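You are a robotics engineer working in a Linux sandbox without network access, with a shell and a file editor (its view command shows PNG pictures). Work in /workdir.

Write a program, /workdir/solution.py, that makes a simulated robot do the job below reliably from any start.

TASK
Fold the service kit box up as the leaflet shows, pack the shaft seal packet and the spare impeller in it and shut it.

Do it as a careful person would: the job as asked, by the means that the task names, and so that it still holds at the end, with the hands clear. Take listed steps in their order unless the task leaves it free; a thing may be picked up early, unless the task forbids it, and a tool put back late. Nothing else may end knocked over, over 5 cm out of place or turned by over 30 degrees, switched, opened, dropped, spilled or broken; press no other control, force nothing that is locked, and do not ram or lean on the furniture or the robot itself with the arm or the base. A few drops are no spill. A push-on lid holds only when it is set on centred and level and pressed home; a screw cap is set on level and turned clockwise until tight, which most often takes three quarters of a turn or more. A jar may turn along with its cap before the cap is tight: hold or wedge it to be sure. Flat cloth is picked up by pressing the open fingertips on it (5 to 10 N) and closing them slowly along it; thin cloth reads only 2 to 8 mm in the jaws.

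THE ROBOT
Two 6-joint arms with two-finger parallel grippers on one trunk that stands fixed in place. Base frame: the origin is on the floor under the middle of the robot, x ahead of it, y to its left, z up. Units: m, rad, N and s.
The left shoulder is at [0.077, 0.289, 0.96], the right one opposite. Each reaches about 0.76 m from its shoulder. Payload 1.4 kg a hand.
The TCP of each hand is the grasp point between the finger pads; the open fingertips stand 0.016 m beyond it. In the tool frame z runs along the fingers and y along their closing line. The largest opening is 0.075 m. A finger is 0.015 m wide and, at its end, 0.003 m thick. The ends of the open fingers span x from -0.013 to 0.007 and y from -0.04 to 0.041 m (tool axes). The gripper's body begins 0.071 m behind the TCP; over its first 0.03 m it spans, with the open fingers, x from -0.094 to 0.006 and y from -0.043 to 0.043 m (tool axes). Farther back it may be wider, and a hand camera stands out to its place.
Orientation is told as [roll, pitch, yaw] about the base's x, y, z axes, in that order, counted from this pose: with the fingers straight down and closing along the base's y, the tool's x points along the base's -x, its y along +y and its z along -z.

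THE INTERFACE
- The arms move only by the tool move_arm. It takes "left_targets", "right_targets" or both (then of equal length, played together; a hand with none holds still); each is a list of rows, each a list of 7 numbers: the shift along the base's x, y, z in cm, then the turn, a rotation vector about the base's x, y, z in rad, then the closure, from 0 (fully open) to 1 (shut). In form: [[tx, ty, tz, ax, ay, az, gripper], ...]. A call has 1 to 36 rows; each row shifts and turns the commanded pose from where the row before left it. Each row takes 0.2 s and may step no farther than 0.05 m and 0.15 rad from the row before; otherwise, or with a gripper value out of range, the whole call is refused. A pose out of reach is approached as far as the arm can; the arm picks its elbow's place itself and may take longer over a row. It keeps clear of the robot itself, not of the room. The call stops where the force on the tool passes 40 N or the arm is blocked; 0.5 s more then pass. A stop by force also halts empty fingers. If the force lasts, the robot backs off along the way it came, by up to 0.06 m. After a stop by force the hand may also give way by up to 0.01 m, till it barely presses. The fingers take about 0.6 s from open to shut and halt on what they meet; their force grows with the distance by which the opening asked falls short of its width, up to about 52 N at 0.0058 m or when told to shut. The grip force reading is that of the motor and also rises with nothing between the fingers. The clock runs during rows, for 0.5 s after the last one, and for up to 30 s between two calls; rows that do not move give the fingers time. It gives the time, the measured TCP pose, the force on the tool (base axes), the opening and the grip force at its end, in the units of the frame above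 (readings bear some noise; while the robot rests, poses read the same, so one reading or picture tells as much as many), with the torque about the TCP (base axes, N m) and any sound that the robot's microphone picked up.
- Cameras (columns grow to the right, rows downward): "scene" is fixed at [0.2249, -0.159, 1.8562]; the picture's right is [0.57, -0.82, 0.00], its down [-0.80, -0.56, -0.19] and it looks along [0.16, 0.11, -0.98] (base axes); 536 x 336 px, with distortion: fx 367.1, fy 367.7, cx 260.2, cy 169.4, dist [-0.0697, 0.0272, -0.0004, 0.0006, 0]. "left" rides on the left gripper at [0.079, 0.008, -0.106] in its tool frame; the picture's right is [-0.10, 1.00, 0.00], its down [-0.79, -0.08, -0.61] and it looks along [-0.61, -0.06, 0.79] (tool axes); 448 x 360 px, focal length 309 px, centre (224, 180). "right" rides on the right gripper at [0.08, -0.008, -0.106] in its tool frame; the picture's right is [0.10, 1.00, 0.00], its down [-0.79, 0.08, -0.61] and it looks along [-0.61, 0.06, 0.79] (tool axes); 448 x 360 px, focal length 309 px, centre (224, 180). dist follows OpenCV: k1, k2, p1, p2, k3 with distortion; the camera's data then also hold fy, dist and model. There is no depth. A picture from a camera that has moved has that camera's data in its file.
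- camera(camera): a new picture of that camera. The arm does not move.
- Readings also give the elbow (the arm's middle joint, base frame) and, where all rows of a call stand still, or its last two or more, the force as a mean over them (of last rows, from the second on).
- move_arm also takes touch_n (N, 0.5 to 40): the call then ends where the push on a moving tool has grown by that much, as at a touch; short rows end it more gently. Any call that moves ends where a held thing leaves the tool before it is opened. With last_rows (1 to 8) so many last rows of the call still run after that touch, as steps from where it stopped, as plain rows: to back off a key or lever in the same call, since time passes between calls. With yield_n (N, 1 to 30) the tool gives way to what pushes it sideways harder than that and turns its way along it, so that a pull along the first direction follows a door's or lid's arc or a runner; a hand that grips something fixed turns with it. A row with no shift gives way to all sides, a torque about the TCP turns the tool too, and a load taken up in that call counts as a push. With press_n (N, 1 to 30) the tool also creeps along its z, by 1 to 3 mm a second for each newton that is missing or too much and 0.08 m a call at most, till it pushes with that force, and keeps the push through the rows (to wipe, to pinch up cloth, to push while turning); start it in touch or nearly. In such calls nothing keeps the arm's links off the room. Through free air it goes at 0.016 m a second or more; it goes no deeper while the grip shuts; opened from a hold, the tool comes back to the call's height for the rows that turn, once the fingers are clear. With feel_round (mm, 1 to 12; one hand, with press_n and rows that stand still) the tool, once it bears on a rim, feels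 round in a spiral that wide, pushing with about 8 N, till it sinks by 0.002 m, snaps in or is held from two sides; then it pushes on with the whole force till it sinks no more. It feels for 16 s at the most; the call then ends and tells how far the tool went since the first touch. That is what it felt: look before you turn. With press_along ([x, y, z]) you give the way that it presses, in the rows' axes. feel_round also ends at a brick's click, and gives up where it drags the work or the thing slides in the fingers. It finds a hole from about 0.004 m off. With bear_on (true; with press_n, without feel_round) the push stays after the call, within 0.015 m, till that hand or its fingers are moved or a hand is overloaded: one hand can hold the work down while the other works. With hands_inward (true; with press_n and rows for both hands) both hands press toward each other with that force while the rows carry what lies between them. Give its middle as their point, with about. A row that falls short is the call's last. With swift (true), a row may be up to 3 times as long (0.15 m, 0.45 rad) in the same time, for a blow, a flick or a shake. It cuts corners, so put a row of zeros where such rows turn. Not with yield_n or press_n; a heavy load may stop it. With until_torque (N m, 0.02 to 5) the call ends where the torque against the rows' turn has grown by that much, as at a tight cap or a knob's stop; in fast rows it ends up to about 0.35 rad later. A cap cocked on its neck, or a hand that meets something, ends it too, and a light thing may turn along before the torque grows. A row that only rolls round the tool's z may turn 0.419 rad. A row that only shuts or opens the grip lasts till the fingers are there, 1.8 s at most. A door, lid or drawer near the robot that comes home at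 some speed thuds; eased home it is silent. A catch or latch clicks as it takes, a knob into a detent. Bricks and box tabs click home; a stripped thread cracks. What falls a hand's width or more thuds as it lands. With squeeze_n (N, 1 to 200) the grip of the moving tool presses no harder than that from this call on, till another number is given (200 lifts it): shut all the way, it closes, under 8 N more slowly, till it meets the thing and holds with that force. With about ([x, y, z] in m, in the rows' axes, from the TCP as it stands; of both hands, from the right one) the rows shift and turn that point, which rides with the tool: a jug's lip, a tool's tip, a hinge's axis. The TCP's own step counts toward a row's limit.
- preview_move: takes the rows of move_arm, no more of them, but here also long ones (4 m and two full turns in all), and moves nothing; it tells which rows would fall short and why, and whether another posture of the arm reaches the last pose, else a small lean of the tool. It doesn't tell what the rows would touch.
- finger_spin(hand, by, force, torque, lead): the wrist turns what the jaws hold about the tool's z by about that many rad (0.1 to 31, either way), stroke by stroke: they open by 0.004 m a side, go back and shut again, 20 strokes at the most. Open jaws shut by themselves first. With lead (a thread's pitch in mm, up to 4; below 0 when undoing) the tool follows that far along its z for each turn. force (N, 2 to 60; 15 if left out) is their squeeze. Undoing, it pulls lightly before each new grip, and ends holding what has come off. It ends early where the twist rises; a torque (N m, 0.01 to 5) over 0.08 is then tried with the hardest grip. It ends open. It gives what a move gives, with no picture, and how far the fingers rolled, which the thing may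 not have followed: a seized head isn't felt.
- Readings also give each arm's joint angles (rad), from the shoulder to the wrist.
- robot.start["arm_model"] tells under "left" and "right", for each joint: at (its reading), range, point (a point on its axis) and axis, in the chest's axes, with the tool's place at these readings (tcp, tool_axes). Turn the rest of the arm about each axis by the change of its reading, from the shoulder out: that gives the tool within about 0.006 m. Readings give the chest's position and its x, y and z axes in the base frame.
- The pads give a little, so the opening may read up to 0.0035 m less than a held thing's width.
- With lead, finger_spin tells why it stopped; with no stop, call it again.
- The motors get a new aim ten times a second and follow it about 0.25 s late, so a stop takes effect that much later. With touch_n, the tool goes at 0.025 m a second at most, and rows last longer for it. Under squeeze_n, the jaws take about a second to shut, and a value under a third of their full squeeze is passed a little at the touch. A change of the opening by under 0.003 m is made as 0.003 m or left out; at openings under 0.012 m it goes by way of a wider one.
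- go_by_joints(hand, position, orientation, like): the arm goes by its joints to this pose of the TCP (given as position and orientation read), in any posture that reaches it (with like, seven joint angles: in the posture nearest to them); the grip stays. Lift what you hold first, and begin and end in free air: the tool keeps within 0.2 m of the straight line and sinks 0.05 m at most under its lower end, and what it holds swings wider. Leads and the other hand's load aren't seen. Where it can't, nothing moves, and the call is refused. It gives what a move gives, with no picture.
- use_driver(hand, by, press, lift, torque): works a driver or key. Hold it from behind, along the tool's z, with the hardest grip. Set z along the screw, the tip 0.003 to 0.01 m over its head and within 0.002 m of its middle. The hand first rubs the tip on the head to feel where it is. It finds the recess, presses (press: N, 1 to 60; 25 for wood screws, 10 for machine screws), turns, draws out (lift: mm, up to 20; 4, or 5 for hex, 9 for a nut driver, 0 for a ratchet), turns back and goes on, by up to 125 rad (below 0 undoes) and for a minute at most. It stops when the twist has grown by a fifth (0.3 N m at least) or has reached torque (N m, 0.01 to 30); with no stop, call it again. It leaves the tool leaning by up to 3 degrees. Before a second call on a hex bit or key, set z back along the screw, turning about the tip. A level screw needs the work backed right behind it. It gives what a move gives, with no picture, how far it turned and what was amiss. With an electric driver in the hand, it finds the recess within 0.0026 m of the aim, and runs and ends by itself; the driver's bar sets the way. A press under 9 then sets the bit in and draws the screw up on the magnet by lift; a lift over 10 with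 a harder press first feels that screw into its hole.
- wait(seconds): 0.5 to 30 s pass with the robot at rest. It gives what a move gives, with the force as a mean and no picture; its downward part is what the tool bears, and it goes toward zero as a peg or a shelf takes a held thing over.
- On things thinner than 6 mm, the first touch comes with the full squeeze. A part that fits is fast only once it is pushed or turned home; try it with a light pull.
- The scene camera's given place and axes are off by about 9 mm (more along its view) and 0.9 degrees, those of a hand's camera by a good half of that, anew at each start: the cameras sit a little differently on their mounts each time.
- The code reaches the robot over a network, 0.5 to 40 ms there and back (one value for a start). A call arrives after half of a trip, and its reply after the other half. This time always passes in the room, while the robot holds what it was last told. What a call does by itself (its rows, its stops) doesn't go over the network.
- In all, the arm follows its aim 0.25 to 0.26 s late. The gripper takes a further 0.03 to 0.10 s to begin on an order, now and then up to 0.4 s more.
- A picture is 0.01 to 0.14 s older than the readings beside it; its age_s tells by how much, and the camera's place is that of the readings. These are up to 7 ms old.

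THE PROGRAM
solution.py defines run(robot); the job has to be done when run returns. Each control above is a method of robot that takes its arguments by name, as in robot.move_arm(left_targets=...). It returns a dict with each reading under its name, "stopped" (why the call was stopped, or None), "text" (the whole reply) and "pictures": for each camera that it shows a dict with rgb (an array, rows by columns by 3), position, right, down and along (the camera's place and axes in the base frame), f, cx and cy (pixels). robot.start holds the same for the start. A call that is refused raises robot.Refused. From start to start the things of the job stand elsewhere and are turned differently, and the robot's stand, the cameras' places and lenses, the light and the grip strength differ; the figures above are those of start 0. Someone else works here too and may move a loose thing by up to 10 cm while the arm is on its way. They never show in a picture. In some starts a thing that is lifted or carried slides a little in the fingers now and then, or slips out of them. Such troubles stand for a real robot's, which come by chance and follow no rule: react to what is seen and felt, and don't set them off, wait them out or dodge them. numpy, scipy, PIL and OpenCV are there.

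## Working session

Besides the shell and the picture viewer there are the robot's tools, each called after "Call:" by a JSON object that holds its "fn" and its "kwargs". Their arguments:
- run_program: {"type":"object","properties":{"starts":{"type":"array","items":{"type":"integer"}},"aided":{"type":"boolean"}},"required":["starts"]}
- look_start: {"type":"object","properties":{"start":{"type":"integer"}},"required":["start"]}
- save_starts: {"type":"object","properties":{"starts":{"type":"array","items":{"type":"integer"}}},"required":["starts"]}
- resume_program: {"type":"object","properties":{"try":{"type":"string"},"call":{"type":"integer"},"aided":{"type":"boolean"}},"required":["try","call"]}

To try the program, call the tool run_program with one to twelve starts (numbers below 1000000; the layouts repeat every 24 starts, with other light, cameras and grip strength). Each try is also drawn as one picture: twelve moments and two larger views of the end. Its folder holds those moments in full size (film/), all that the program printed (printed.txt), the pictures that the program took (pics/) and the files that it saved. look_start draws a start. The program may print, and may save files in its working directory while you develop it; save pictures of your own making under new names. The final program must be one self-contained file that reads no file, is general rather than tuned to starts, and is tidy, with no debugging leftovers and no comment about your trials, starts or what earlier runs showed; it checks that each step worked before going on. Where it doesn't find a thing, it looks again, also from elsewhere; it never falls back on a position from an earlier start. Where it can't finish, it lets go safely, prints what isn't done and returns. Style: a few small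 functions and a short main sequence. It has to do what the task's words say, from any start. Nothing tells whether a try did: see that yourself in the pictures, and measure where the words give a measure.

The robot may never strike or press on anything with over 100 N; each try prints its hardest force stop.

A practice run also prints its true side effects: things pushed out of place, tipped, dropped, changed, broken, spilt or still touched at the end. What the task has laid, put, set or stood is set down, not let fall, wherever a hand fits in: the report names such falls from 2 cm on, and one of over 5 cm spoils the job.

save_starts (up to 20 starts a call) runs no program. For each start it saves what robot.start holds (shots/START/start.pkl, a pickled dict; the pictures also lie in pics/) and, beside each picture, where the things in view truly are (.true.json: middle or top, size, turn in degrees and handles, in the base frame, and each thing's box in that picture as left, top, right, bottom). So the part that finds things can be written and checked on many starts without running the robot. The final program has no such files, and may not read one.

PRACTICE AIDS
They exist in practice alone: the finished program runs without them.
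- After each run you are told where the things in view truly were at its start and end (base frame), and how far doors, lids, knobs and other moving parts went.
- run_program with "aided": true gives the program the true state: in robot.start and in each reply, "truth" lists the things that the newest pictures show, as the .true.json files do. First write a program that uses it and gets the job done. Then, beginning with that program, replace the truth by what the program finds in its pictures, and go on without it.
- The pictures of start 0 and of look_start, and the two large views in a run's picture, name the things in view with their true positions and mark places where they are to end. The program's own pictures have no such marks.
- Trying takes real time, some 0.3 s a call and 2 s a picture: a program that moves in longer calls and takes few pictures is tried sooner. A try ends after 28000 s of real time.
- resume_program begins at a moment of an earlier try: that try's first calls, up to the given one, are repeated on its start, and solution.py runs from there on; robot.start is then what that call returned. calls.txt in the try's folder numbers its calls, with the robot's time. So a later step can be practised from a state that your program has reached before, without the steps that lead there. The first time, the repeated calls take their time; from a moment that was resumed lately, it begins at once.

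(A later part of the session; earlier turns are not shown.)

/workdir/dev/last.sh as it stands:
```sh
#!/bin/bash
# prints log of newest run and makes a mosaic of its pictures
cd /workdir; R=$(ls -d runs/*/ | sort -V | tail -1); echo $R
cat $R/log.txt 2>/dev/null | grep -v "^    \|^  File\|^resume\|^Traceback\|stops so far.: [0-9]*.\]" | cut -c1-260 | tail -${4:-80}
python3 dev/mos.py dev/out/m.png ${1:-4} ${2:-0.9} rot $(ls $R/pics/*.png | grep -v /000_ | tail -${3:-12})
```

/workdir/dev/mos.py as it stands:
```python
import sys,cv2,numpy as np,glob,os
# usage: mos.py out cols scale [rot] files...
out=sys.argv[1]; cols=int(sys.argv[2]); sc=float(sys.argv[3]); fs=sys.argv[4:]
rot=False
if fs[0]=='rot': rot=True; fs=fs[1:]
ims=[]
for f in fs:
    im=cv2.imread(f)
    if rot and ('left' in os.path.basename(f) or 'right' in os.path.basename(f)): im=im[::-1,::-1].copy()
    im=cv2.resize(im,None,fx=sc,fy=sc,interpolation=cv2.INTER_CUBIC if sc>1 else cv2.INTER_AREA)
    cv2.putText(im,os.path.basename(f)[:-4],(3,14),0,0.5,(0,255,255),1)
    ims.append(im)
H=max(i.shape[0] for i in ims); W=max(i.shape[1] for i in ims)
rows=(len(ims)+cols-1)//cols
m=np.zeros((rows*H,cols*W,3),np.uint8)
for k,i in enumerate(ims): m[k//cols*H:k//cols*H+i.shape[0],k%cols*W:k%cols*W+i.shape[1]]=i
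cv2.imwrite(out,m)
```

```bash
cd /workdir; dev/last.sh 4 0.9 12 150 | cut -c1-180
```

```text
runs/073_start21/
right [ 1.2  0.8 25.6] (0, 0, 12, -28) hold [ 0. 40.  6.] [ 1.3 -4.8 -8.7] [-2.2  8.4 -5. ]
160 hold 0.95 l:-4,45,3 P1,-0,-20 w74.9 g0 box[402  99 741] 36 t0 fe-=81 s-=84 be-=-7 s+=82 fe+=86
look 0.98
163 at edge r:2,-181,1 P-0,5,-4 w75.0 g2
165 lifted r:1,-135,66 P-1,4,-0 w74.9 g1 in=13 tp=53 fr=14
166 released r:0,-196,4 P0,-0,-1 w74.6 g0 in=-0 tp=26 fr=1
167 swept [   0.  -179.4    5.2] [0. 0. 0.] r:-0,-182,2 P0,0,0 w74.6 g0
168 swept [   0.  -176.7    7.2] [ 0.  -0.3  0.4] r:-0,-174,4 P-0,1,0 w74.7 g0
169 swept [   0.  -172.2   18.7] [-0.  -0.6  0.8] r:0,-169,15 P-0,2,1 w74.7 g1 in=2 tp=30 fr=6
170 swept [   0.  -166.4   27.8] [-0.  -1.1  0.9] r:0,-161,27 P-0,2,1 w74.7 g1 in=4 tp=36 fr=9
171 swept [   0.  -159.4   34.9] [-0.1 -1.6  0.9] r:0,-153,35 P-0,2,2 w74.7 g1 in=6 tp=41 fr=11
172 swept [   0.  -151.6   40.3] [-0.1 -2.1  0.9] r:0,-147,41 P0,2,0 w67.1 g2 in=7 tp=44 fr=14
173 swept [   0.  -142.5   44. ] [-0.1 -2.2  1. ] r:0,-140,43 P-0,2,2 w55.6 g1 in=9 tp=48
174 swept [   0.  -134.6   45.7] [-0.1 -2.3  0.7] r:0,-134,48 P1,2,-1 w44.1 g1 fr=18
175 swept [   0.  -127.6   45.9] [-0.1 -1.9  0.4] r:0,-133,48 P0,2,0 w32.8 g1
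176 swept [   0.  -120.6   45. ] [-0.1 -0.7  0.5] r:0,-133,45 P0,4,-0 w26.3 g2 tp=50 fr=17
177 swept [   0.  -113.9   43. ] [-0.2  0.7  0.6] r:0,-130,42 P0,5,-0 w26.4 g2 tp=54
178 swept [   0.  -107.5   39.9] [-0.2  2.   0.7] r:1,-122,39 P1,6,-1 w26.4 g2 tp=75 fr=14
179 swept [   0.  -101.8   35.9] [-0.2  2.7  1.3] r:1,-117,29 P-0,7,-2 w25.7 g4 in=6 tp=102 fr=3
180 swept [   0.  -101.8   35.9] [-0.2  2.6  1.4] r:1,-116,29 P-0,8,-1 w26.0 g6 tp=104
181 swept [   0.  -101.8   35.9] [-0.2  2.6  1.5] r:1,-116,29 P-0,8,-1 w26.0 g6
182 held r:1,-116,29 P-0,8,-1 w26.1 g6
183 gripped r:-1,-131,26 P-0,-0,0 w2.3 g25 tp=74 fr=6
184 swept [   0.  -132.1   29.8] [0. 0. 0.] r:-1,-131,26 P-0,-0,0 w2.3 g26
185 swept [   0.  -131.7   36.1] [-0.  -0.2  0.3] r:0,-129,34 P-0,-0,3 w2.3 g25 in=3 tp=68 fr=13
186 swept [   0.  -130.6   42.4] [-0.1 -0.5  0.6] r:0,-127,40 P-0,-0,4 w2.3 g25 in=2 tp=64 fr=19
187 swept [   0.  -128.7   48.5] [-0.1 -0.8  1.1] r:0,-125,44 P-1,-0,5 w2.3 g25 tp=59 fr=24
188 swept [   0.  -126.1   54.3] [-0.1 -1.2  1.5] r:0,-122,51 P-0,-0,4 w2.3 g25 in=0 tp=53 fr=32
189 swept [   0.  -121.7   59.8] [-0.1 -1.5  2.2] r:0,-119,54 P-0,-0,5 w2.3 g26 tp=51 fr=36
190 swept [   0.  -116.    64.8] [-0.1 -1.6  2.5] r:0,-113,61 P-0,-0,6 w2.3 g25 tp=48 fr=43
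191 swept [   0.  -109.8   69.3] [-0.1 -1.4  2.7] r:0,-109,64 P-1,0,7 w2.3 g26 fr=47
192 swept [   0. -103.   73.] [-0.1 -1.4  2.7] r:-0,-101,70 P-1,1,6 w2.3 g26 fe-=83 s-=83 in=-2 tp=42 fr=56 bk=2
193 swept [   0. -103.   73.] [-0.1 -1.4  2.6] r:-0,-101,71 P-0,1,5 w2.3 g25
194 swept [   0. -103.   73.] [-0.1 -1.5  2.6] r:-0,-101,71 P-0,1,5 w2.3 g26
195 held r:-0,-101,71 P-0,1,5 w2.3 g26
200 == front box[403  98 741] 36 t0 fe-=81 s-=83 in=1 tp=56 fr=30 be-=-7 bk=0 s+=82 fe+=85 | est[407.7  87.3 744.5  35.6] s-=83 s+=82 fe-=81 fe+=85 be-=-7 fr=29 tp=56
right [ 1.2  0.8 16.7] (-15, 0, 12, 20) hold [ 0. 55.  6.] [ 1.3 -4.8 -8.7] [-2.2  8.4 -5. ]
203 hold 0.99 l:-4,60,3 P0,0,-19 w75.0 g0
look 0.98
206 swept [ -15.  -138.    34.6] [0. 0. 0.] r:-15,-136,35 P0,-0,-0 w58.8 g0
207 swept [ -15.  -126.6   47.5] [ 0.2 -0.   0.5] r:-17,-127,43 P-0,0,-0 w58.8 g0
208 swept [ -15.  -114.8   56.7] [0.3 0.  1. ] r:-16,-115,53 P0,1,0 w58.6 g0 tp=62 fr=42
209 swept [ -15.  -103.2   61.9] [ 0.4 -0.   1.3] r:-15,-103,60 P0,2,0 w58.6 g0 tp=69 fr=51
210 swept [-15.  -91.3  64.9] [ 0.3 -0.1  1.5] r:-15,-91,63 P0,2,0 w58.6 g0 fe-=83 tp=76 fr=58
211 swept [-15.  -78.9  65.2] [ 0.2 -0.4  1.5] r:-14,-75,65 P-0,2,-0 w58.6 g0 s-=81 in=4 tp=89 fr=60
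212 swept [-15. -67.  63.] [ 0.1 -0.6  1.3] r:-14,-65,65 P0,2,-2 w58.6 g0 fe-=93 fr=68 fe+=92
213 swept [-15.  -56.4  60.7] [ 0.  -0.8  1. ] r:-14,-54,63 P-0,2,-2 w58.6 g0 fe-=106 s-=83 tp=88 fr=78 s+=83 fe+=104
214 swept [-15.  -46.4  61.3] [-0.  -1.   0.9] r:-14,-44,62 P-0,2,-2 w58.8 g0 fe-=112 s-=85 fr=83 s+=85 fe+=110
215 swept [-15.  -38.2  61.1] [-0.  -1.1  1. ] r:-15,-37,60 P-0,2,-3 w58.8 g0 fe-=115 s-=86 tp=86 fr=86 s+=86 fe+=115
216 swept [-15.  -30.8  57. ] [-0.  -1.1  1. ] r:-15,-31,57 P0,2,-4 w58.8 g0 fe-=121 s-=89 fr=91 s+=89 fe+=121
217 swept [-15.  -29.9  51. ] [-0.  -1.   0.6] r:-15,-31,55 P1,2,-8 w58.8 g1 in=6 tp=85
218 swept [-15.  -30.7  46.2] [ 0.  -1.  -0.2] r:-15,-31,53 P1,1,-11 w55.9 g1 fe-=122 s-=91 in=8 s+=91 fe+=122
219 swept [-15.  -32.3  40.9] [ 0.1 -1.1 -1.5] r:-16,-31,51 P1,2,-13 w53.0 g0 fe-=121 tp=87 fe+=120
220 swept [-15.  -34.7  35.8] [ 0.1 -1.1 -2.8] r:-16,-32,50 P2,0,-16 w50.2 g1
221 swept [-15.  -37.3  31.7] [ 0.1 -0.8 -2.9] r:-16,-33,50 P2,-0,-17 w46.4 g1 in=9
222 swept [-15.  -40.4  27.9] [ 0.1 -0.8 -2.9] r:-16,-33,50 P3,0,-20 w44.3 g12 in=10 tp=86
223 swept [-15.  -40.4  27.9] [ 0.1 -0.7 -2.9] r:-16,-33,50 P3,0,-20 w44.3 g12
224 swept [-15.  -40.4  27.9] [ 0.1 -0.7 -2.9] r:-16,-33,50 P3,0,-20 w44.3 g11 fe-=120 in=12
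225 held r:-16,-33,50 P3,0,-19 w44.2 g11 tp=84 fe+=119
227 pinched r:-16,-33,50 P3,0,-19 w44.1 g10 fe-=118 in=14 fe+=118
229 pinched r:-16,-34,49 P3,0,-19 w42.6 g22 in=15 tp=83
231 pinched r:-11,-49,54 P3,1,-18 w0.0 g24 fe-=99 s-=89 in=0 tp=92 fr=89 s+=90 fe+=107
236 == roll box[403  98 741] 36 t0 fe-=83 s-=84 in=4 tp=61 fr=52 be-=-7 s+=82 fe+=86 | est[407.5  87.9 744.8  35.8] s-=84 s+=82 fe-=83 fe+=86 be-=-7 fr=52 tp=61 in=4
```

```bash
cd /workdir; ls; ls dev dev/ck; cat solution.py; wc -l dev/*.py
```

```text
dev
pics
runs
shots
solution.py
start0
dev:
__pycache__
ba21.pkl
cal21.pkl
ck
ctl.py
dbg.py
devkit.py
dry.py
exp_over.py
fit21.pkl
fitguard.py
fitguard2.py
guardB.pkl
last.sh
lib.py
mos.py
mosaic.py
out
p1.py
p1b.py
p2.py
p3.py
p3_071.py
p3_old.py
p3_pinch.py
p3_pump.py
p3_two.py
plan.py
press21.pkl
probe_body.pkl
probe_pair.pkl
rect.py
scan.py
sol_055.py
sol_058.py
sol_base.py
t1.py
t10.py
t2.py
t3.py
t4.py
t5.py
t6.py
t7.py
t8.py
t9.py
tab.py
vis0.py

dev/ck:
030_start21_calib.key
030_start21_calib.pkl
055_start21_move1.key
055_start21_move1.pkl
061_start21_move2.key
061_start21_move2.pkl
069_start21_ear1.key
069_start21_ear1.pkl
069_start21_ear2.key
069_start21_ear2.pkl
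069_start21_move3.key
069_start21_move3.pkl
069_start21_move4.key
069_start21_move4.pkl
069_start21_side1.key
069_start21_side1.pkl
069_start21_side2.key
069_start21_side2.pkl
073_start21_front.key
073_start21_front.pkl
073_start21_roll.key
073_start21_roll.pkl
import sys; sys.path.insert(0,'/workdir/dev')
from p3 import *
from devkit import *
def dbg(g,tag,h=''):
    if tag.startswith(SNAP): g.picture(h)
    show(g,tag,h[:1])
SNAP=('pinched',)
Rig.debug=dbg
def truebox(g):
    c,yaw=g.robot.box(); g.belief.x[:2]=c[:2]; g.belief.x[3]=yaw; g.use_box_frame()
def trueang(g):
    g.picture('scene')
    for n in NAMES[1:]:
        if n in g.robot.T and abs(g.robot.ang(n)-g.belief.angle(n))>1.5: g.belief.expect(n,g.robot.ang(n),2)
    g.belief.loosen(2,0.5)
def calib(g):
    truebox(g); withdraw(g,*HANDS)
    for h in HANDS: calibrate(g,h); withdraw(g,h)
def move1(g):
    for k in range(2): slide_box(g,(420,70),45,pins(g,BASE_PLACES))
def side1(g): fold_flap(g,'side-',pins(g,BASE_PLACES,{'side-':142}),142); trueang(g)
def side2(g): fold_flap(g,'side+',pins(g,BASE_PLACES,{'side+':142}),142); trueang(g)
def move2(g): drag_blank(g,(425,30),62)
def move3(g): slide_box(g,(375,60),55,grips(g))
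def ear1(g): fold_ear(g,1,-1,pins(g,BASE_PLACES,{'front ear+':141})); trueang(g)
def ear2(g): fold_ear(g,-1,-1,pins(g,BASE_PLACES,{'front ear-':141})); trueang(g)
def front(g): raise_front(g,pins(g,RAISE_HOLDS)); trueang(g)
def roll(g): roll_front(g,pins(g,FRONT_HOLDS)); trueang(g)
def move4(g): slide_box(g,(405,90),36,grips(g))
def run(robot): staged(robot,Rig,[calib,move1,move2,side1,side2,move3,ear1,ear2,move4,front,roll])
    85 dev/ctl.py
    12 dev/dbg.py
    60 dev/devkit.py
    25 dev/dry.py
    98 dev/exp_over.py
    17 dev/fitguard.py
    32 dev/fitguard2.py
    92 dev/lib.py
    17 dev/mos.py
    12 dev/mosaic.py
   494 dev/p1.py
   119 dev/p1b.py
   150 dev/p2.py
   531 dev/p3.py
   485 dev/p3_071.py
   237 dev/p3_old.py
   309 dev/p3_pinch.py
   236 dev/p3_pump.py
   280 dev/p3_two.py
    73 dev/plan.py
    25 dev/rect.py
    18 dev/scan.py
    22 dev/sol_055.py
    24 dev/sol_058.py
    39 dev/sol_base.py
    19 dev/t1.py
    17 dev/t10.py
    12 dev/t2.py
    21 dev/t3.py
    16 dev/t4.py
    36 dev/t5.py
    12 dev/t6.py
    19 dev/t7.py
    39 dev/t8.py
    15 dev/t9.py
    18 dev/tab.py
    51 dev/vis0.py
  3767 total
```

```bash
cd /workdir; cat dev/p1.py
```

```text
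"""Fold the service kit box, pack the seal packet and the impeller in it, and shut it.

Lengths are in mm, angles in degrees (joint angles in rad), forces in N. The box frame has its origin on the
table under the middle of the base, X toward a side wall, Y toward the lid and Z up.
"""
import cv2
import numpy as np
from scipy.ndimage import gaussian_filter, map_coordinates
from scipy.spatial.transform import Rotation

DEG = np.pi / 180
X, Y, Z = np.eye(3)
HANDS = ("left", "right")
TABLE = 740.0


class Stuck(Exception):
    """A step cannot be completed."""


# ---------------------------------------------------------------- geometry

def vec(*v):
    return np.array(v, float)


def unit(v):
    return v / np.linalg.norm(v, axis=-1, keepdims=True)


def expm(v):
    return Rotation.from_rotvec(v).as_matrix()


def logm(R):
    return Rotation.from_matrix(R).as_rotvec()


def turn(axis, degrees):
    return expm(axis * degrees * DEG)


def heading(degrees):
    return vec(np.cos(degrees * DEG), np.sin(degrees * DEG), 0)


def upright(camera_side):
    """Tool axes with the fingers straight down and the camera toward the given heading."""
    x = heading(camera_side)
    return np.stack([x, np.cross(-Z, x), -Z], 1)


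class View:
    """A pinhole camera with its picture."""

    def __init__(self, picture, position=None, axes=None):
        self.rgb = picture["rgb"].astype(np.float32)
        self.position = 1000 * np.array(picture["position"]) if position is None else position
        self.axes = np.stack([picture[k] for k in ("right", "down", "along")], 1) if axes is None else axes
        self.focal = vec(picture["f"], picture.get("fy", picture["f"]))
        self.centre = vec(picture["cx"], picture["cy"])
        self.dist = picture.get("dist")

    def project(self, points):
        local = (points - self.position) @ self.axes
        xy = local[..., :2] / np.maximum(local[..., 2:], 1)
        if self.dist is not None:
            k1, k2, p1, p2, k3 = self.dist[:5]
            x, y = xy[..., 0], xy[..., 1]
            r2 = np.minimum(x * x + y * y, 2)
            radial = 1 + r2 * (k1 + r2 * (k2 + r2 * k3))
            xy = np.stack([x * radial + 2 * p1 * x * y + p2 * (r2 + 2 * x * x),
                           y * radial + 2 * p2 * x * y + p1 * (r2 + 2 * y * y)], -1)
        return xy * self.focal + self.centre


def sample(image, uv, outside=0.0):
    return map_coordinates(image, [uv[..., 1], uv[..., 0]], order=1, cval=outside)


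# ---------------------------------------------------------------- the blank

CARD = 3.0
SIDE, EAR, END, LID, FLAP, WING = 86.5, 73.2, 76.6, 129.7, 272.0, 82.0


def blank_panels():
    """name: (parent, point on the crease, folding axis, outline), all as the blank lies flat."""
    def both(half):
        return half + [(-x, y) for x, y in half[::-1]]

    panels = {
        "base": (None, (0, 0), X, both([(SIDE, -END), (SIDE, END)])),
        "front": ("base", (0, -END), -X, both([(88, -129.6), (88, -END)])),
        "top": ("front", (0, -129.6), -X, both([(86, -136.5), (86, -129.6)])),
        "inner": ("top", (0, -136.5), -X, both([(81.2, -185.8), (84.4, -136.5)])),
        "back": ("base", (0, END), X, both([(88, END), (88, LID)])),
        "lid": ("back", (0, LID), X, both([(WING, LID), (WING, FLAP)])),
        "flap": ("lid", (0, FLAP), X, both([(74, FLAP), (62, 316.7)])),
    }
    for m, tag in ((1, "+"), (-1, "-")):
        panels["side" + tag] = ("base", (m * SIDE, 0), -m * Y,
                                [(m * x, y) for x, y in ((SIDE, -EAR), (140, -EAR), (140, EAR), (SIDE, EAR))])
        for n, end in ((-1, "front"), (1, "back")):
            outline = ((90, EAR), (138, EAR), (138, 112), (128, 132), (90, 132))
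            panels[f"{end} ear{tag}"] = ("side" + tag, (0, n * EAR), n * X, [(m * x, n * y) for x, y in outline])
        outline = ((WING, 135.5), (92, 137.5), (103, 146), (116, 163.5), (127.5, 184), (127.5, 247), (WING, 265.5))
        panels["wing" + tag] = ("lid", (m * WING, 0), -m * Y, [(m * x, y) for x, y in outline])
    return panels


PANELS = blank_panels()
NAMES = list(PANELS)


def outline_sides(outline):
    """Start, end and outward normal of each side of a convex outline."""
    a = np.array(outline, float)
    b = np.roll(a, -1, 0)
    normal = unit((b - a)[:, ::-1] * [1, -1])
    return a, b, normal * np.sign(np.sum(normal * (a - a.mean(0)), 1))[:, None]


def blank_edges(spacing=4.0):
    """Points along the outlines: place, outward normal, panel, and the crease they lie on (0 for a cut edge)."""
    rows = []
    for i, (name, (_, _, _, outline)) in enumerate(PANELS.items()):
        for a, b, normal in zip(*outline_sides(outline)):
            crease = 0
            for j, (parent, point, axis, _) in enumerate(PANELS.values()):
                on_line = abs(normal @ axis[:2]) < 0.01 and abs(normal @ (a - point)) < 0.5
                if j and on_line and (j == i or parent == name):
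                    crease = j
            length = np.linalg.norm(b - a)
            for u in np.arange(3, length - 2, spacing):
                p = a + (b - a) * u / length
                tab = name == "inner" and normal[1] < -0.99 and 27 < abs(p[0]) < 68
                if not tab:
                    rows.append([*p, CARD / 2, *normal, 0, i, crease])
    rows = np.array(rows)
    return rows[:, :3], rows[:, 3:6], rows[:, 6].astype(int), rows[:, 7].astype(int)


EDGE_POINT, EDGE_NORMAL, EDGE_PANEL, EDGE_CREASE = blank_edges()
OUTLINES = [outline_sides(p[3]) for p in PANELS.values()]
MOVES = np.eye(len(NAMES), dtype=bool)
for _i, (_parent, *_) in enumerate(PANELS.values()):
    if _parent:
        MOVES[_i] |= MOVES[NAMES.index(_parent)]


def fold_up(origin, yaw, angles):
    """Rotation and shift of every panel, and point and axis of its crease, for the given crease angles."""
    rotations, shifts, points, axes = [], [], [], []
    for (parent, point, axis, _), angle in zip(PANELS.values(), angles):
        i = NAMES.index(parent) if parent else None
        R, t = (rotations[i], shifts[i]) if parent else (turn(Z, yaw), origin)
        point = vec(*point, CARD / 2)
        points.append(R @ point + t)
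        axes.append(R @ axis)
        rotations.append(R @ turn(axis, angle if parent else 0))
        shifts.append(points[-1] - rotations[-1] @ point)
    return tuple(map(np.array, (rotations, shifts, points, axes)))


def first_hit(eye, targets, rotations, shifts, skip):
    """How far along each ray (1 at its target) the nearest panel other than `skip` is met."""
    nearest = np.full(len(targets), np.inf)
    for i, (R, t, (corners, _, normals)) in enumerate(zip(rotations, shifts, OUTLINES)):
        start, ray = (eye - t) @ R, (targets - eye) @ R
        reach = (CARD / 2 - start[2]) / np.where(np.abs(ray[:, 2]) < 1e-6, 1e-6, ray[:, 2])
        at = start[:2] + reach[:, None] * ray[:, :2]
        inside = (at @ normals.T - np.sum(corners * normals, 1) < 1).all(1)
        nearest = np.where(inside & (reach > 0) & (skip != i), np.minimum(nearest, reach), nearest)
    return nearest


# ---------------------------------------------------------------- the arms

LINKS = np.array([[0, 0, 0], [20, 0, 0], [0, 0, 264], [-60, 0, 245], [0, 0, 74], [0, 0, 0]], float)
JOINT_AXES = np.array([Z, Y, Y, Y, X, Z])
WRIST_TO_TCP = vec(44, 0, 166.3)
JOINT_LOW = vec(-2.58, -1.53, 0.3, -1.536, -1.53, -2.059)
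JOINT_HIGH = vec(2.58, 2.05, 3.05, 1.536, 1.53, 2.059)
STIFFNESS = 1000 * vec(80, 80, 80, 10, 10, 10)
FRICTION = vec(0.003, 0.013, 0.009, 0.007, 0.0085, 0.007)
DROOP = vec(0, 0.003, -0.007, 0.003, 0, 0)
TIP = vec(0, 0, 16)
OPEN = 75.0


def chain(shoulder, joints):
    """TCP, tool axes, and the axis and a point of every joint, for any number of postures."""
    turns = expm((JOINT_AXES * joints[..., None]).reshape(-1, 3)).reshape(*joints.shape, 3, 3)
    R, p, axes, points = np.broadcast_to(np.eye(3), turns[..., 0, :, :].shape), shoulder, [], []
    for k in range(6):
        p = p + R @ LINKS[k]
        axes.append(R @ JOINT_AXES[k])
        points.append(p)
        R = R @ turns[..., k, :, :]
    return p + R @ WRIST_TO_TCP, R, np.stack(axes, -2), np.stack(points, -2)


def solve(shoulder, tcp, R):
    """Joint angles for any number of poses, and the margin (rad) that each keeps to the arm's limits."""
    wrist = tcp - R @ WRIST_TO_TCP - shoulder
    swing = np.arctan2(wrist[..., 1], wrist[..., 0])
    c, s = np.cos(swing)[..., None], np.sin(swing)[..., None]
    ahead, aside = c * R[..., 0, :] + s * R[..., 1, :], c * R[..., 1, :] - s * R[..., 0, :]
    pitch = np.arctan2(ahead[..., 2], R[..., 2, 2]) % (2 * np.pi)
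    out = np.hypot(wrist[..., 0], wrist[..., 1]) - LINKS[1, 0] - LINKS[4, 2] * np.sin(pitch)
    up = wrist[..., 2] - LINKS[4, 2] * np.cos(pitch)
    upper, fore = LINKS[2, 2], np.linalg.norm(LINKS[3])
    stretch = (out ** 2 + up ** 2 - upper ** 2 - fore ** 2) / (2 * upper * fore)
    bend = np.arccos(np.clip(stretch, -1, 1))
    lift = np.arctan2(out, up) - np.arctan2(fore * np.sin(bend), upper + fore * np.cos(bend))
    elbow = bend - np.arctan2(LINKS[3, 0], LINKS[3, 2])
    joints = np.stack([swing, lift, elbow, pitch - lift - elbow, -np.arcsin(np.clip(aside[..., 2], -1, 1)),
                       np.arctan2(aside[..., 0], aside[..., 1])], -1)
    margin = np.minimum(joints - JOINT_LOW, JOINT_HIGH - joints).min(-1)
    return joints, np.minimum(margin, 2 * (0.98 - stretch))


def gravity_load(shoulder, joints):
    """The weight's torque on each joint, scaled to about one."""
    tcp, R, axes, points = chain(shoulder, joints)
    masses = ((1.0, points[1:3].mean(0), 2), (1.0, points[2:4].mean(0), 3), (0.85, points[4], 4),
              (0.7, tcp + R @ vec(-40, 0, -110), 6))
    torque = sum((np.arange(6) < n) * np.sum(np.cross(at - points, -9.81 * kg * Z) * axes, 1) for kg, at, n in masses)
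    return torque / vec(1000, 6000, 3000, 1000, 1000, 1000)


class Arm:
    """One arm: its readings, its calibration, and the rows that bring a point of the hand to a goal."""

    # joint offsets, sag of four joints, camera shift and camera turn
    SPREAD = np.r_[[1.3 * DEG] * 3, [2 * DEG] * 3, [0.5 * DEG] * 4, [5.0] * 3, [0.5 * DEG] * 3]
    USUAL = np.r_[[0] * 6, vec(0.5, 0.2, 1.0, 1.0) * DEG, [0] * 6]

    def __init__(self, name, start, calibration):
        self.name, self.cal = name, calibration
        self.shoulder = 1000 * np.array(start["chest position"]) + vec(60, 300 if name == "left" else -300, 0)
        self.read(start)
        tcp, R = chain(self.shoulder, self.joints)[:2]
        view = View(start["pictures"][name])
        self.mount = (view.position - tcp) @ R, R.T @ view.axes
        self.point, self.width = TIP, self.opening
        self.fingers = None
        self.rest()

    def read(self, reply):
        R = Rotation.from_euler("xyz", reply[self.name + "_orientation"]).as_matrix() @ upright(180)
        self.joints = solve(self.shoulder, 1000 * np.array(reply[self.name + "_position"]), R)[0]
        self.opening = 1000 * reply[self.name + "_gripper_width"]

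    def rest(self):
        """Take the measured posture as the commanded one."""
        self.aim, self.sent = self.joints, self.joints
        self.sliding, self.force = np.zeros(6), np.zeros(3)

    def slack(self, joints):
        return self.cal[:6] + np.r_[0, self.cal[6:10], 0] * gravity_load(self.shoulder, joints)

    def pose(self, joints=None):
        """Where the chosen point of the hand truly is, and the tool axes."""
        joints = self.joints if joints is None else joints
        tcp, R = chain(self.shoulder, joints + self.slack(joints))[:2]
        return tcp + R @ self.point, R

    def camera(self):
        """Place and axes of the hand camera, and how both change with the calibration."""
        tcp, R, axes, points = chain(self.shoulder, self.joints + self.slack(self.joints))
        position = tcp + R @ (self.mount[0] + self.cal[10:13])
        twists = np.c_[np.cross(axes, position - points), axes]
        sag = (twists * gravity_load(self.shoulder, self.joints)[:, None])[1:5]
        change = np.r_[twists, sag, np.kron(np.eye(2), R.T)]
        return position, R @ expm(self.cal[13:16]) @ self.mount[1], change.T

    def push(self):
        """The force that the hand exerts, from how far the joints are held back."""
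        tcp, R, axes, points = chain(self.shoulder, self.joints)
        lever = np.cross(axes, tcp + R @ self.point - points) / (STIFFNESS * FRICTION)[:, None]
        lag = (self.sent - self.joints - DROOP) / FRICTION - 0.7 * self.sliding
        return np.linalg.lstsq(lever, lag, rcond=None)[0]

    def row(self, p, R, force, width):
        """One row toward a true pose, led by what friction and the wanted force will hold the joints back."""
        joints, margin = solve(self.shoulder, p - R @ self.point, R)
        if margin < -0.08:
            raise Stuck(f"a pose is out of the {self.name} arm's reach")
        _, _, axes, points = chain(self.shoulder, joints)
        aim = joints - self.slack(joints)
        self.sliding = np.clip(self.sliding + (aim - self.aim) / 0.004, -1, 1)
        lead = np.cross(axes, p - points) @ force / STIFFNESS + FRICTION * self.sliding + DROOP
        sent = np.clip(aim + lead, JOINT_LOW + 0.01, JOINT_HIGH - 0.01)
        (p0, R0), (p1, R1) = chain(self.shoulder, self.sent)[:2], chain(self.shoulder, sent)[:2]
        self.aim, self.sent, self.force, self.width = aim, sent, force, width
        return [*map(float, (p1 - p0) / 10), *map(float, logm(R1 @ R0.T)), float(np.clip(1 - width / OPEN, 0, 1))]


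def finger_hull(side, opening):
    """Corners of one finger in the tool frame."""
    corners = [(6, 0, 16), (-6, 0, 16), (6, 3, 16), (-6, 3, 16), (7, 0, -65), (7, 32, -42), (7, 32, -65),
               (-70, 0, -42), (-70, 32, -42)]
    return np.array(corners, float) * [1, side, 1] + side * opening / 2 * Y


def hand_hulls(arm):
    """Convex pieces that cover the hand and the forearm, in the base frame."""
    tcp, R, _, points = chain(arm.shoulder, arm.joints + arm.slack(arm.joints))
    cube = np.array([[x, y, z] for x in (-1, 1) for y in (-1, 1) for z in (-1, 1)], float)
    hulls = [tcp + finger_hull(side, arm.opening) @ R.T for side in (1, -1)]
    hulls.append(tcp + (vec(-44, 0, -115) + cube * [52, 58, 55]) @ R.T)
    hulls.append(tcp + (vec(50, 0, -125) + cube * [60, 25, 25]) @ R.T)
    return hulls + [np.r_[a + 40 * cube, b + 40 * cube] for a, b in zip(points[1:4], points[2:5])]


def covered(view, hulls, margin):
    """The pixels that convex pieces hide, widened by a margin."""
    mask = np.zeros(view.rgb.shape[:2], np.uint8)
    for hull in hulls:
        hull = np.concatenate([hull, (hull[:, None] + hull[None]).reshape(-1, 3) / 2])
        hull = hull[(hull - view.position) @ view.axes[:, 2] > 15]
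        if len(hull):
            cv2.fillConvexPoly(mask, cv2.convexHull(view.project(hull).astype(np.int32)), 1)
    return cv2.dilate(mask, cv2.getStructuringElement(cv2.MORPH_ELLIPSE, (2 * margin + 1,) * 2)) > 0


# ---------------------------------------------------------------- what is known of the box and the arms

class Belief:
    """A Kalman estimate of the box's place, its crease angles and both arms' calibration, fed by pictures."""

    PLACE, ANGLES = slice(0, 4), slice(4, 4 + len(NAMES))
    CAL = {"left": slice(ANGLES.stop, ANGLES.stop + 16), "right": slice(ANGLES.stop + 16, ANGLES.stop + 32)}

    def __init__(self, start):
        self.x = np.r_[0, 0, TABLE, 0, np.zeros(len(NAMES)), Arm.USUAL, Arm.USUAL]
        self.cov = np.diag(np.r_[15, 15, 3, 3, np.full(len(NAMES), 0.05), Arm.SPREAD, Arm.SPREAD] ** 2)
        self.arms = {name: Arm(name, start, self.x[self.CAL[name]]) for name in HANDS}

    @property
    def origin(self):
        return self.x[:3].copy()

    @property
    def axes(self):
        return turn(Z, self.x[3])

    @property
    def angles(self):
        return self.x[self.ANGLES]

    def place_box(self, place, yaw):
        """Adopt a rough place."""
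        self.x[:2], self.x[3] = place[:2], yaw
        self.loosen(6, 2)

    def angle(self, name):
        return self.x[self.ANGLES][NAMES.index(name)]

    def expect(self, name, angle, spread):
        """Replace what is known of a crease."""
        i = self.ANGLES.start + NAMES.index(name)
        self.x[i], self.cov[i], self.cov[:, i] = angle, 0, 0
        self.cov[i, i] = spread ** 2

    def loosen(self, shift, twist):
        """Allow for the box having slid."""
        self.cov[self.PLACE, self.PLACE] += np.diag(vec(shift, shift, 0, twist) ** 2)

    def folded(self):
        return fold_up(self.origin, self.x[3], self.x[self.ANGLES])

    def hand_view(self, name, picture, jitter=np.zeros(6)):
        position, axes, _ = self.arms[name].camera()
        return View(picture, position + jitter[:3], expm(jitter[3:]) @ axes)

    def motion_in(self, view, name, points):
        """How the pixels of fixed points move with the state and with the camera's own jitter."""
        pixel = np.stack([view.project(points + 0.01 * e) - view.project(points) for e in np.eye(3)], -1) / 0.01
        jitter = -np.concatenate([pixel, np.cross((points - view.position)[:, None], pixel)], -1)
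        state = np.zeros((len(points), 2, len(self.x)))
        state[..., self.CAL[name]] = jitter @ self.arms[name].camera()[2]
        return pixel, np.concatenate([state, jitter], -1)

    def see_fingertips(self, name, pictures):
        """Fix the camera's mount by the tips of the open fingers, which stay dark in every picture."""
        arm = self.arms[name]
        brightest = np.max([gaussian_filter(p["rgb"].mean(2), 0.6) for p in pictures], 0)
        tips = np.array([[5.5, side * 39.5, 16] for side in (1, -1)])

        def pixels(cal):
            return View(pictures[0], arm.mount[0] + cal[10:13], expm(cal[13:16]) @ arm.mount[1]).project(tips).ravel()

        found = []
        for u, v in pixels(np.zeros(16)).reshape(2, 2).astype(int):
            patch = brightest[v - 55:v + 75, u - 55:u + 55]
            level = (np.percentile(patch, 3) + np.percentile(patch[:15], 50)) / 2
            labels = cv2.connectedComponents((patch < level).astype(np.uint8))[1]
            finger = np.isin(labels, labels[-1][labels[-1] > 0])
            top = np.flatnonzero(finger.sum(1) >= 2)
            if not len(top) or top[0] < 3:
                return False
            rows = slice(top[0] - 1, top[0] + 3)
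            column = np.nonzero(finger[rows])[1].mean()
            profile = sample(patch, np.c_[np.full(50, column), top[0] - 3 + np.arange(50) / 10])
            found += [u - 55 + column, v - 55 + top[0] - 3 + np.argmax(profile < level) / 10]
        for _ in range(1):
            H = np.zeros((4, len(self.x)))
            H[:, self.CAL[name]] = np.stack([pixels(arm.cal + 1e-4 * e) - pixels(arm.cal) for e in np.eye(16)], 1) / 1e-4
            gain = self.cov @ H.T @ np.linalg.inv(H @ self.cov @ H.T + 0.5 ** 2 * np.eye(4))
            self.x += gain @ (found - pixels(arm.cal))
            self.cov -= gain @ H @ self.cov
        return True

    def visible_edges(self, view, hidden):
        """Outline points that this camera sees, their image normals, and whether card lies behind them."""
        rotations, shifts, _, _ = self.folded()
        R = rotations[EDGE_PANEL]
        points = np.einsum("nij,nj->ni", R, EDGE_POINT) + shifts[EDGE_PANEL]
        outward, face = np.einsum("nij,nj->ni", R, EDGE_NORMAL), R[:, :, 2]
        facing = np.sum(unit(view.position - points) * face, 1)
        points += (np.sign(facing) * CARD / 2)[:, None] * face
        uv = view.project(points)
        normal = unit((view.project(points + 0.1 * np.cross(outward, face)) - uv)[:, ::-1] * [1, -1] + 1e-9)
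        normal *= np.sign(np.sum((view.project(points + 0.1 * outward) - uv) * normal, 1))[:, None]
        seen = (EDGE_CREASE == 0) & (np.abs(facing) > 0.2) & ((points - view.position) @ view.axes[:, 2] > 40)
        seen &= sample(hidden, uv, 1) < 0.5
        seen &= first_hit(view.position, points, rotations, shifts, EDGE_PANEL) > 0.99
        on_card = np.isfinite(first_hit(view.position, points + 5 * outward, rotations, shifts, EDGE_PANEL))
        return points[seen], uv[seen], normal[seen], EDGE_PANEL[seen], on_card[seen]

    def see_box(self, name, picture):
        """Fit the box's outline to a hand camera's picture. Returns the share of the outline that agrees."""
        n = len(self.x)
        drift = np.zeros(n)
        drift[self.CAL[name]][:6] = 0.04 * DEG
        prior = np.r_[self.x, np.zeros(6)]
        information = np.linalg.inv(np.pad(self.cov + np.diag(drift ** 2), (0, 6))
                                    + np.diag(np.r_[np.zeros(n), [0.6] * 3, [0.12 * DEG] * 3] ** 2))
        state, cov = prior.copy(), np.linalg.inv(information)
        view = self.hand_view(name, picture)
        own = self.arms[name]
        other = self.arms[HANDS[name == "left"]]
        hidden = covered(view, hand_hulls(own)[:3], 8) | covered(view, hand_hulls(other), 8)
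        hidden = hidden.astype(np.float32)
        brown = gaussian_filter(view.rgb[..., 0] - view.rgb[..., 2], 0.8)
        for shrink in (1, 0.8, 0.6, 0.4, 0.25, 0.15, 0.08, 0.04, 0.02):
            view = self.hand_view(name, picture, state[n:])
            points, uv, normal, panel, on_card = (a for a in self.visible_edges(view, hidden))
            points, uv, normal, panel = (a[~on_card] for a in (points, uv, normal, panel))
            if len(points) < 10:
                break
            pixel, H = self.motion_in(view, name, points)
            _, _, creases, axes = self.folded()
            H[..., :3] = pixel
            H[..., 3] = np.einsum("nij,nj->ni", pixel, np.cross(Z, points - self.origin)) * DEG
            swing = np.cross(axes, points[:, None] - creases) * MOVES[panel][..., None] * DEG
            H[..., self.ANGLES][..., 1:] = np.einsum("nij,nkj->nik", pixel, swing[:, 1:])
            H = np.einsum("ni,nik->nk", normal, H)
            reach = np.clip(3 * shrink * np.sqrt(np.sum(H @ cov * H, 1)), 3, 60)
            offset, strength = nearest_edge(brown, hidden, uv, normal, reach)
            found = strength > 0.2 * np.percentile(brown, 95)
            step = np.zeros(n + 6)
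            for k in range(10):
                scale = np.maximum(0.7, reach * (1 if k < 2 else 0.2))
                weight = found / (1 + ((offset - H @ step) / scale) ** 2) ** 2 / (reach / 2) ** 2
                total = information + (H.T * weight) @ H
                step = np.linalg.solve(total, (H.T * weight) @ offset - information @ (state - prior))
            state += step
            self.x[:] = state[:n]
        else:
            agree = found & (np.abs(offset - H @ step) < 1.5)
            self.last_fit = view, uv, agree
            if agree.mean() > 0.4:
                self.cov = np.linalg.inv(total)[:n, :n]
                return agree.mean()
        self.x[:] = prior[:n]
        return 0.0


def nearest_edge(image, hidden, uv, normal, reach):
    """Offset and size of the clearest drop in the image along each normal, near ones preferred."""
    steps = np.arange(-reach.max() - 2, reach.max() + 2.1, 0.5)
    line = uv[:, None] + normal[:, None] * steps[:, None]
    values, blocked = sample(image, line), sample(hidden, line, 1) > 0
    drop = np.where(blocked[:, :-6] | blocked[:, 6:], 0, values[:, :-6] - values[:, 6:])
    steps = steps[3:-3]
    away = np.abs(steps) / reach[:, None]
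    best = np.clip(np.where(away <= 1, drop * (1 - 0.4 * away), -1).argmax(1), 1, len(steps) - 2)
    before, peak, after = (drop[np.arange(len(uv)), best + k] for k in (-1, 0, 1))
    fine = np.clip(0.5 * (before - after) / np.minimum(before - 2 * peak + after, -1e-6), -1, 1)
    return steps[best] + 0.5 * fine, peak
```

```bash
cd /workdir; cat dev/p2.py
```

```text
from p1b import *
import re


# ---------------------------------------------------------------- moving

class Rig:
    """The robot: moves are queued for each hand, in the box frame, and then played together."""
    adrift = set()
    tone = {}

    def __init__(self, robot):
        self.robot = robot
        self.belief = Belief(robot.start)
        self.arms = self.belief.arms
        self.rows = {name: [] for name in HANDS}
        self.origin, self.axes = np.zeros(3), np.eye(3)

    def use_box_frame(self):
        self.origin, self.axes = self.belief.origin, self.belief.axes

    def at(self, name, commanded=False):
        """Place and axes of the hand's working point in the box frame."""
        arm = self.arms[name]
        p, R = arm.pose(arm.aim if commanded else None)
        return (p - self.origin) @ self.axes, self.axes.T @ R

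    def push(self, name):
        return self.arms[name].push() @ self.axes

    def to(self, name, p=None, R=None, force=None, width=None, speed=60, spin=30):
        """Queue a straight move of the working point; what is left out stays as it is."""
        arm = self.arms[name]
        p0, R0 = self.at(name, commanded=True)
        force0, width0 = arm.force @ self.axes, arm.width
        shift = np.zeros(3) if p is None else p - p0
        rotation = np.zeros(3) if R is None else logm(R @ R0.T)
        more = np.zeros(3) if force is None else force - force0
        seconds = np.linalg.norm([shift / speed, rotation / (spin * DEG), more / 15], axis=1).max()
        count = max(1, int(np.ceil(seconds / 0.2)))
        for u in np.arange(1, count + 1) / count:
            self.rows[name].append(arm.row(
                self.origin + self.axes @ (p0 + u * shift), self.axes @ expm(u * rotation) @ R0,
                self.axes @ (force0 + u * more), width0 if width is None else width0 + u * (width - width0)))

    def stay(self, name, count=1):
        closure = float(np.clip(1 - self.arms[name].width / OPEN, 0, 1))
        self.rows[name] += [[0.0] * 6 + [closure]] * count

    def jaws(self, name, width):
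        """Queue a row that only works the jaws, which lasts till they are there."""
        self.stay(name)
        self.arms[name].width = width
        self.stay(name, 2)

    def travel(self, name, p, R, width=None):
        """Queue a move through free air, joint by joint, that does not sink below both of its ends."""
        arm = self.arms[name]
        start = arm.aim + arm.slack(arm.aim)
        goal = solve(arm.shoulder, self.origin + self.axes @ (p - R @ arm.point), self.axes @ R)[0]
        share = np.linspace(0, 1, 25)
        poses = [chain(arm.shoulder, start + u * (goal - start))[:2] for u in share]
        length = sum(max(np.linalg.norm(b[0] - a[0]) / 36, np.linalg.norm(logm(b[1] @ a[1].T)) / 0.11)
                     for a, b in zip(poses, poses[1:]))
        count = int(length * 1.15) + 1
        for u in np.arange(1, count + 1) / count:
            tcp, axes = chain(arm.shoulder, start + u * (goal - start))[:2]
            self.rows[name].append(arm.row(tcp + axes @ arm.point, axes, np.zeros(3),
                                           arm.width if width is None else width))

    def play(self, **options):
        """Send what is queued."""
        count = max(map(len, self.rows.values()))
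        for name in HANDS:
            if self.rows[name]:
                self.stay(name, count - len(self.rows[name]))
        rows, self.rows = {n: r for n, r in self.rows.items() if r}, {name: [] for name in HANDS}
        for i in range(0, count, 36):
            reply = self.note(self.robot.move_arm(**{n + "_targets": r[i:i + 36] for n, r in rows.items()}, **options))
            if reply["stopped"]:
                for name in rows:
                    self.arms[name].rest()
                raise Stuck("a move was cut short: " + reply["stopped"])
            for metres, radians in re.findall(r"short by ([\d.]+) m and ([\d.]+) rad", reply["text"]):
                self.adrift.update(rows)
                if float(metres) > 0.02 or float(radians) > 0.06:
                    raise Stuck("a move fell short")

    def resync(self, name):
        """In free air, make the commanded pose a known one again."""
        arm = self.arms[name]
        tcp, R = chain(arm.shoulder, arm.joints)[:2]
        orientation = Rotation.from_matrix(R @ upright(180).T).as_euler("xyz")
        arm.rest()
        self.note(self.robot.go_by_joints(hand=name, position=list(tcp / 1000), orientation=list(orientation)))
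        self.adrift.discard(name)

    def note(self, reply):
        for name, arm in self.arms.items():
            if name + "_position" in reply:
                arm.read(reply)
        self.grip = {name: reply.get(name + "_grasp_force", 0) for name in HANDS}
        return reply

    def picture(self, camera):
        return self.note(self.robot.camera(camera=camera))["pictures"][camera]

    def look(self, name):
        """Refresh the belief from this hand's camera."""
        picture, belief = self.picture(name), self.belief
        share = belief.see_box(name, picture)
        if share < 0.75:
            overview = Overview(belief.hand_view(name, picture), self.arms.values(), self.tone.get(name))
            place, yaw, agrees = overview.find_box(belief.origin, belief.x[3] + np.arange(-30, 31, 2), belief.angles)
            if agrees > 0.7 and np.linalg.norm(place - belief.origin) < 130:
                belief.place_box(place, yaw)
                share = belief.see_box(name, picture)
        self.use_box_frame()
        return share

    def joints_for(self, name, p, R):
        """Joint angles and reach margin for poses of the fingertips in the box frame."""
        return solve(self.arms[name].shoulder, self.origin + (p - R @ TIP) @ self.axes.T, self.axes @ R)


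def leaning(toward, degrees):
    """The turn that makes fingers that point down point toward a heading."""
    return turn(np.cross(heading(toward), Z), degrees)


def calibrate(rig, name):
    """Look at the flat blank from several postures to learn where this arm and its camera truly are."""
    axes = np.array([leaning(toward, lean) @ upright(side) for lean in (10, 28)
                     for toward in range(0, 360, 45) for side in range(0, 360, 30)])
    places = 110 * Z - 40 * axes[:, :, 2] * [1, 1, 0]
    joints, margin = rig.joints_for(name, places, axes)
    usable = np.flatnonzero((margin > 0.12) & (np.abs(joints[:, 5]) < 1.4))
    wrists = joints[usable, 3:] * [1, 1, 0.5]
    chosen = [np.linalg.norm(wrists - wrists.mean(0), axis=1).argmin()]
    while len(chosen) < 5:
        chosen.append(np.linalg.norm(wrists[:, None] - wrists[chosen], axis=2).min(1).argmax())
    pictures = []
    for i in sorted(usable[chosen], key=lambda i: joints[i, 5]):
        rig.travel(name, places[i], axes[i], width=OPEN)
        rig.stay(name)
        rig.play()
        pictures.append(rig.picture(name))
        print(name, rig.belief.see_box(name, pictures[-1]))
    rig.belief.see_fingertips(name, pictures)
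    rig.use_box_frame()
```

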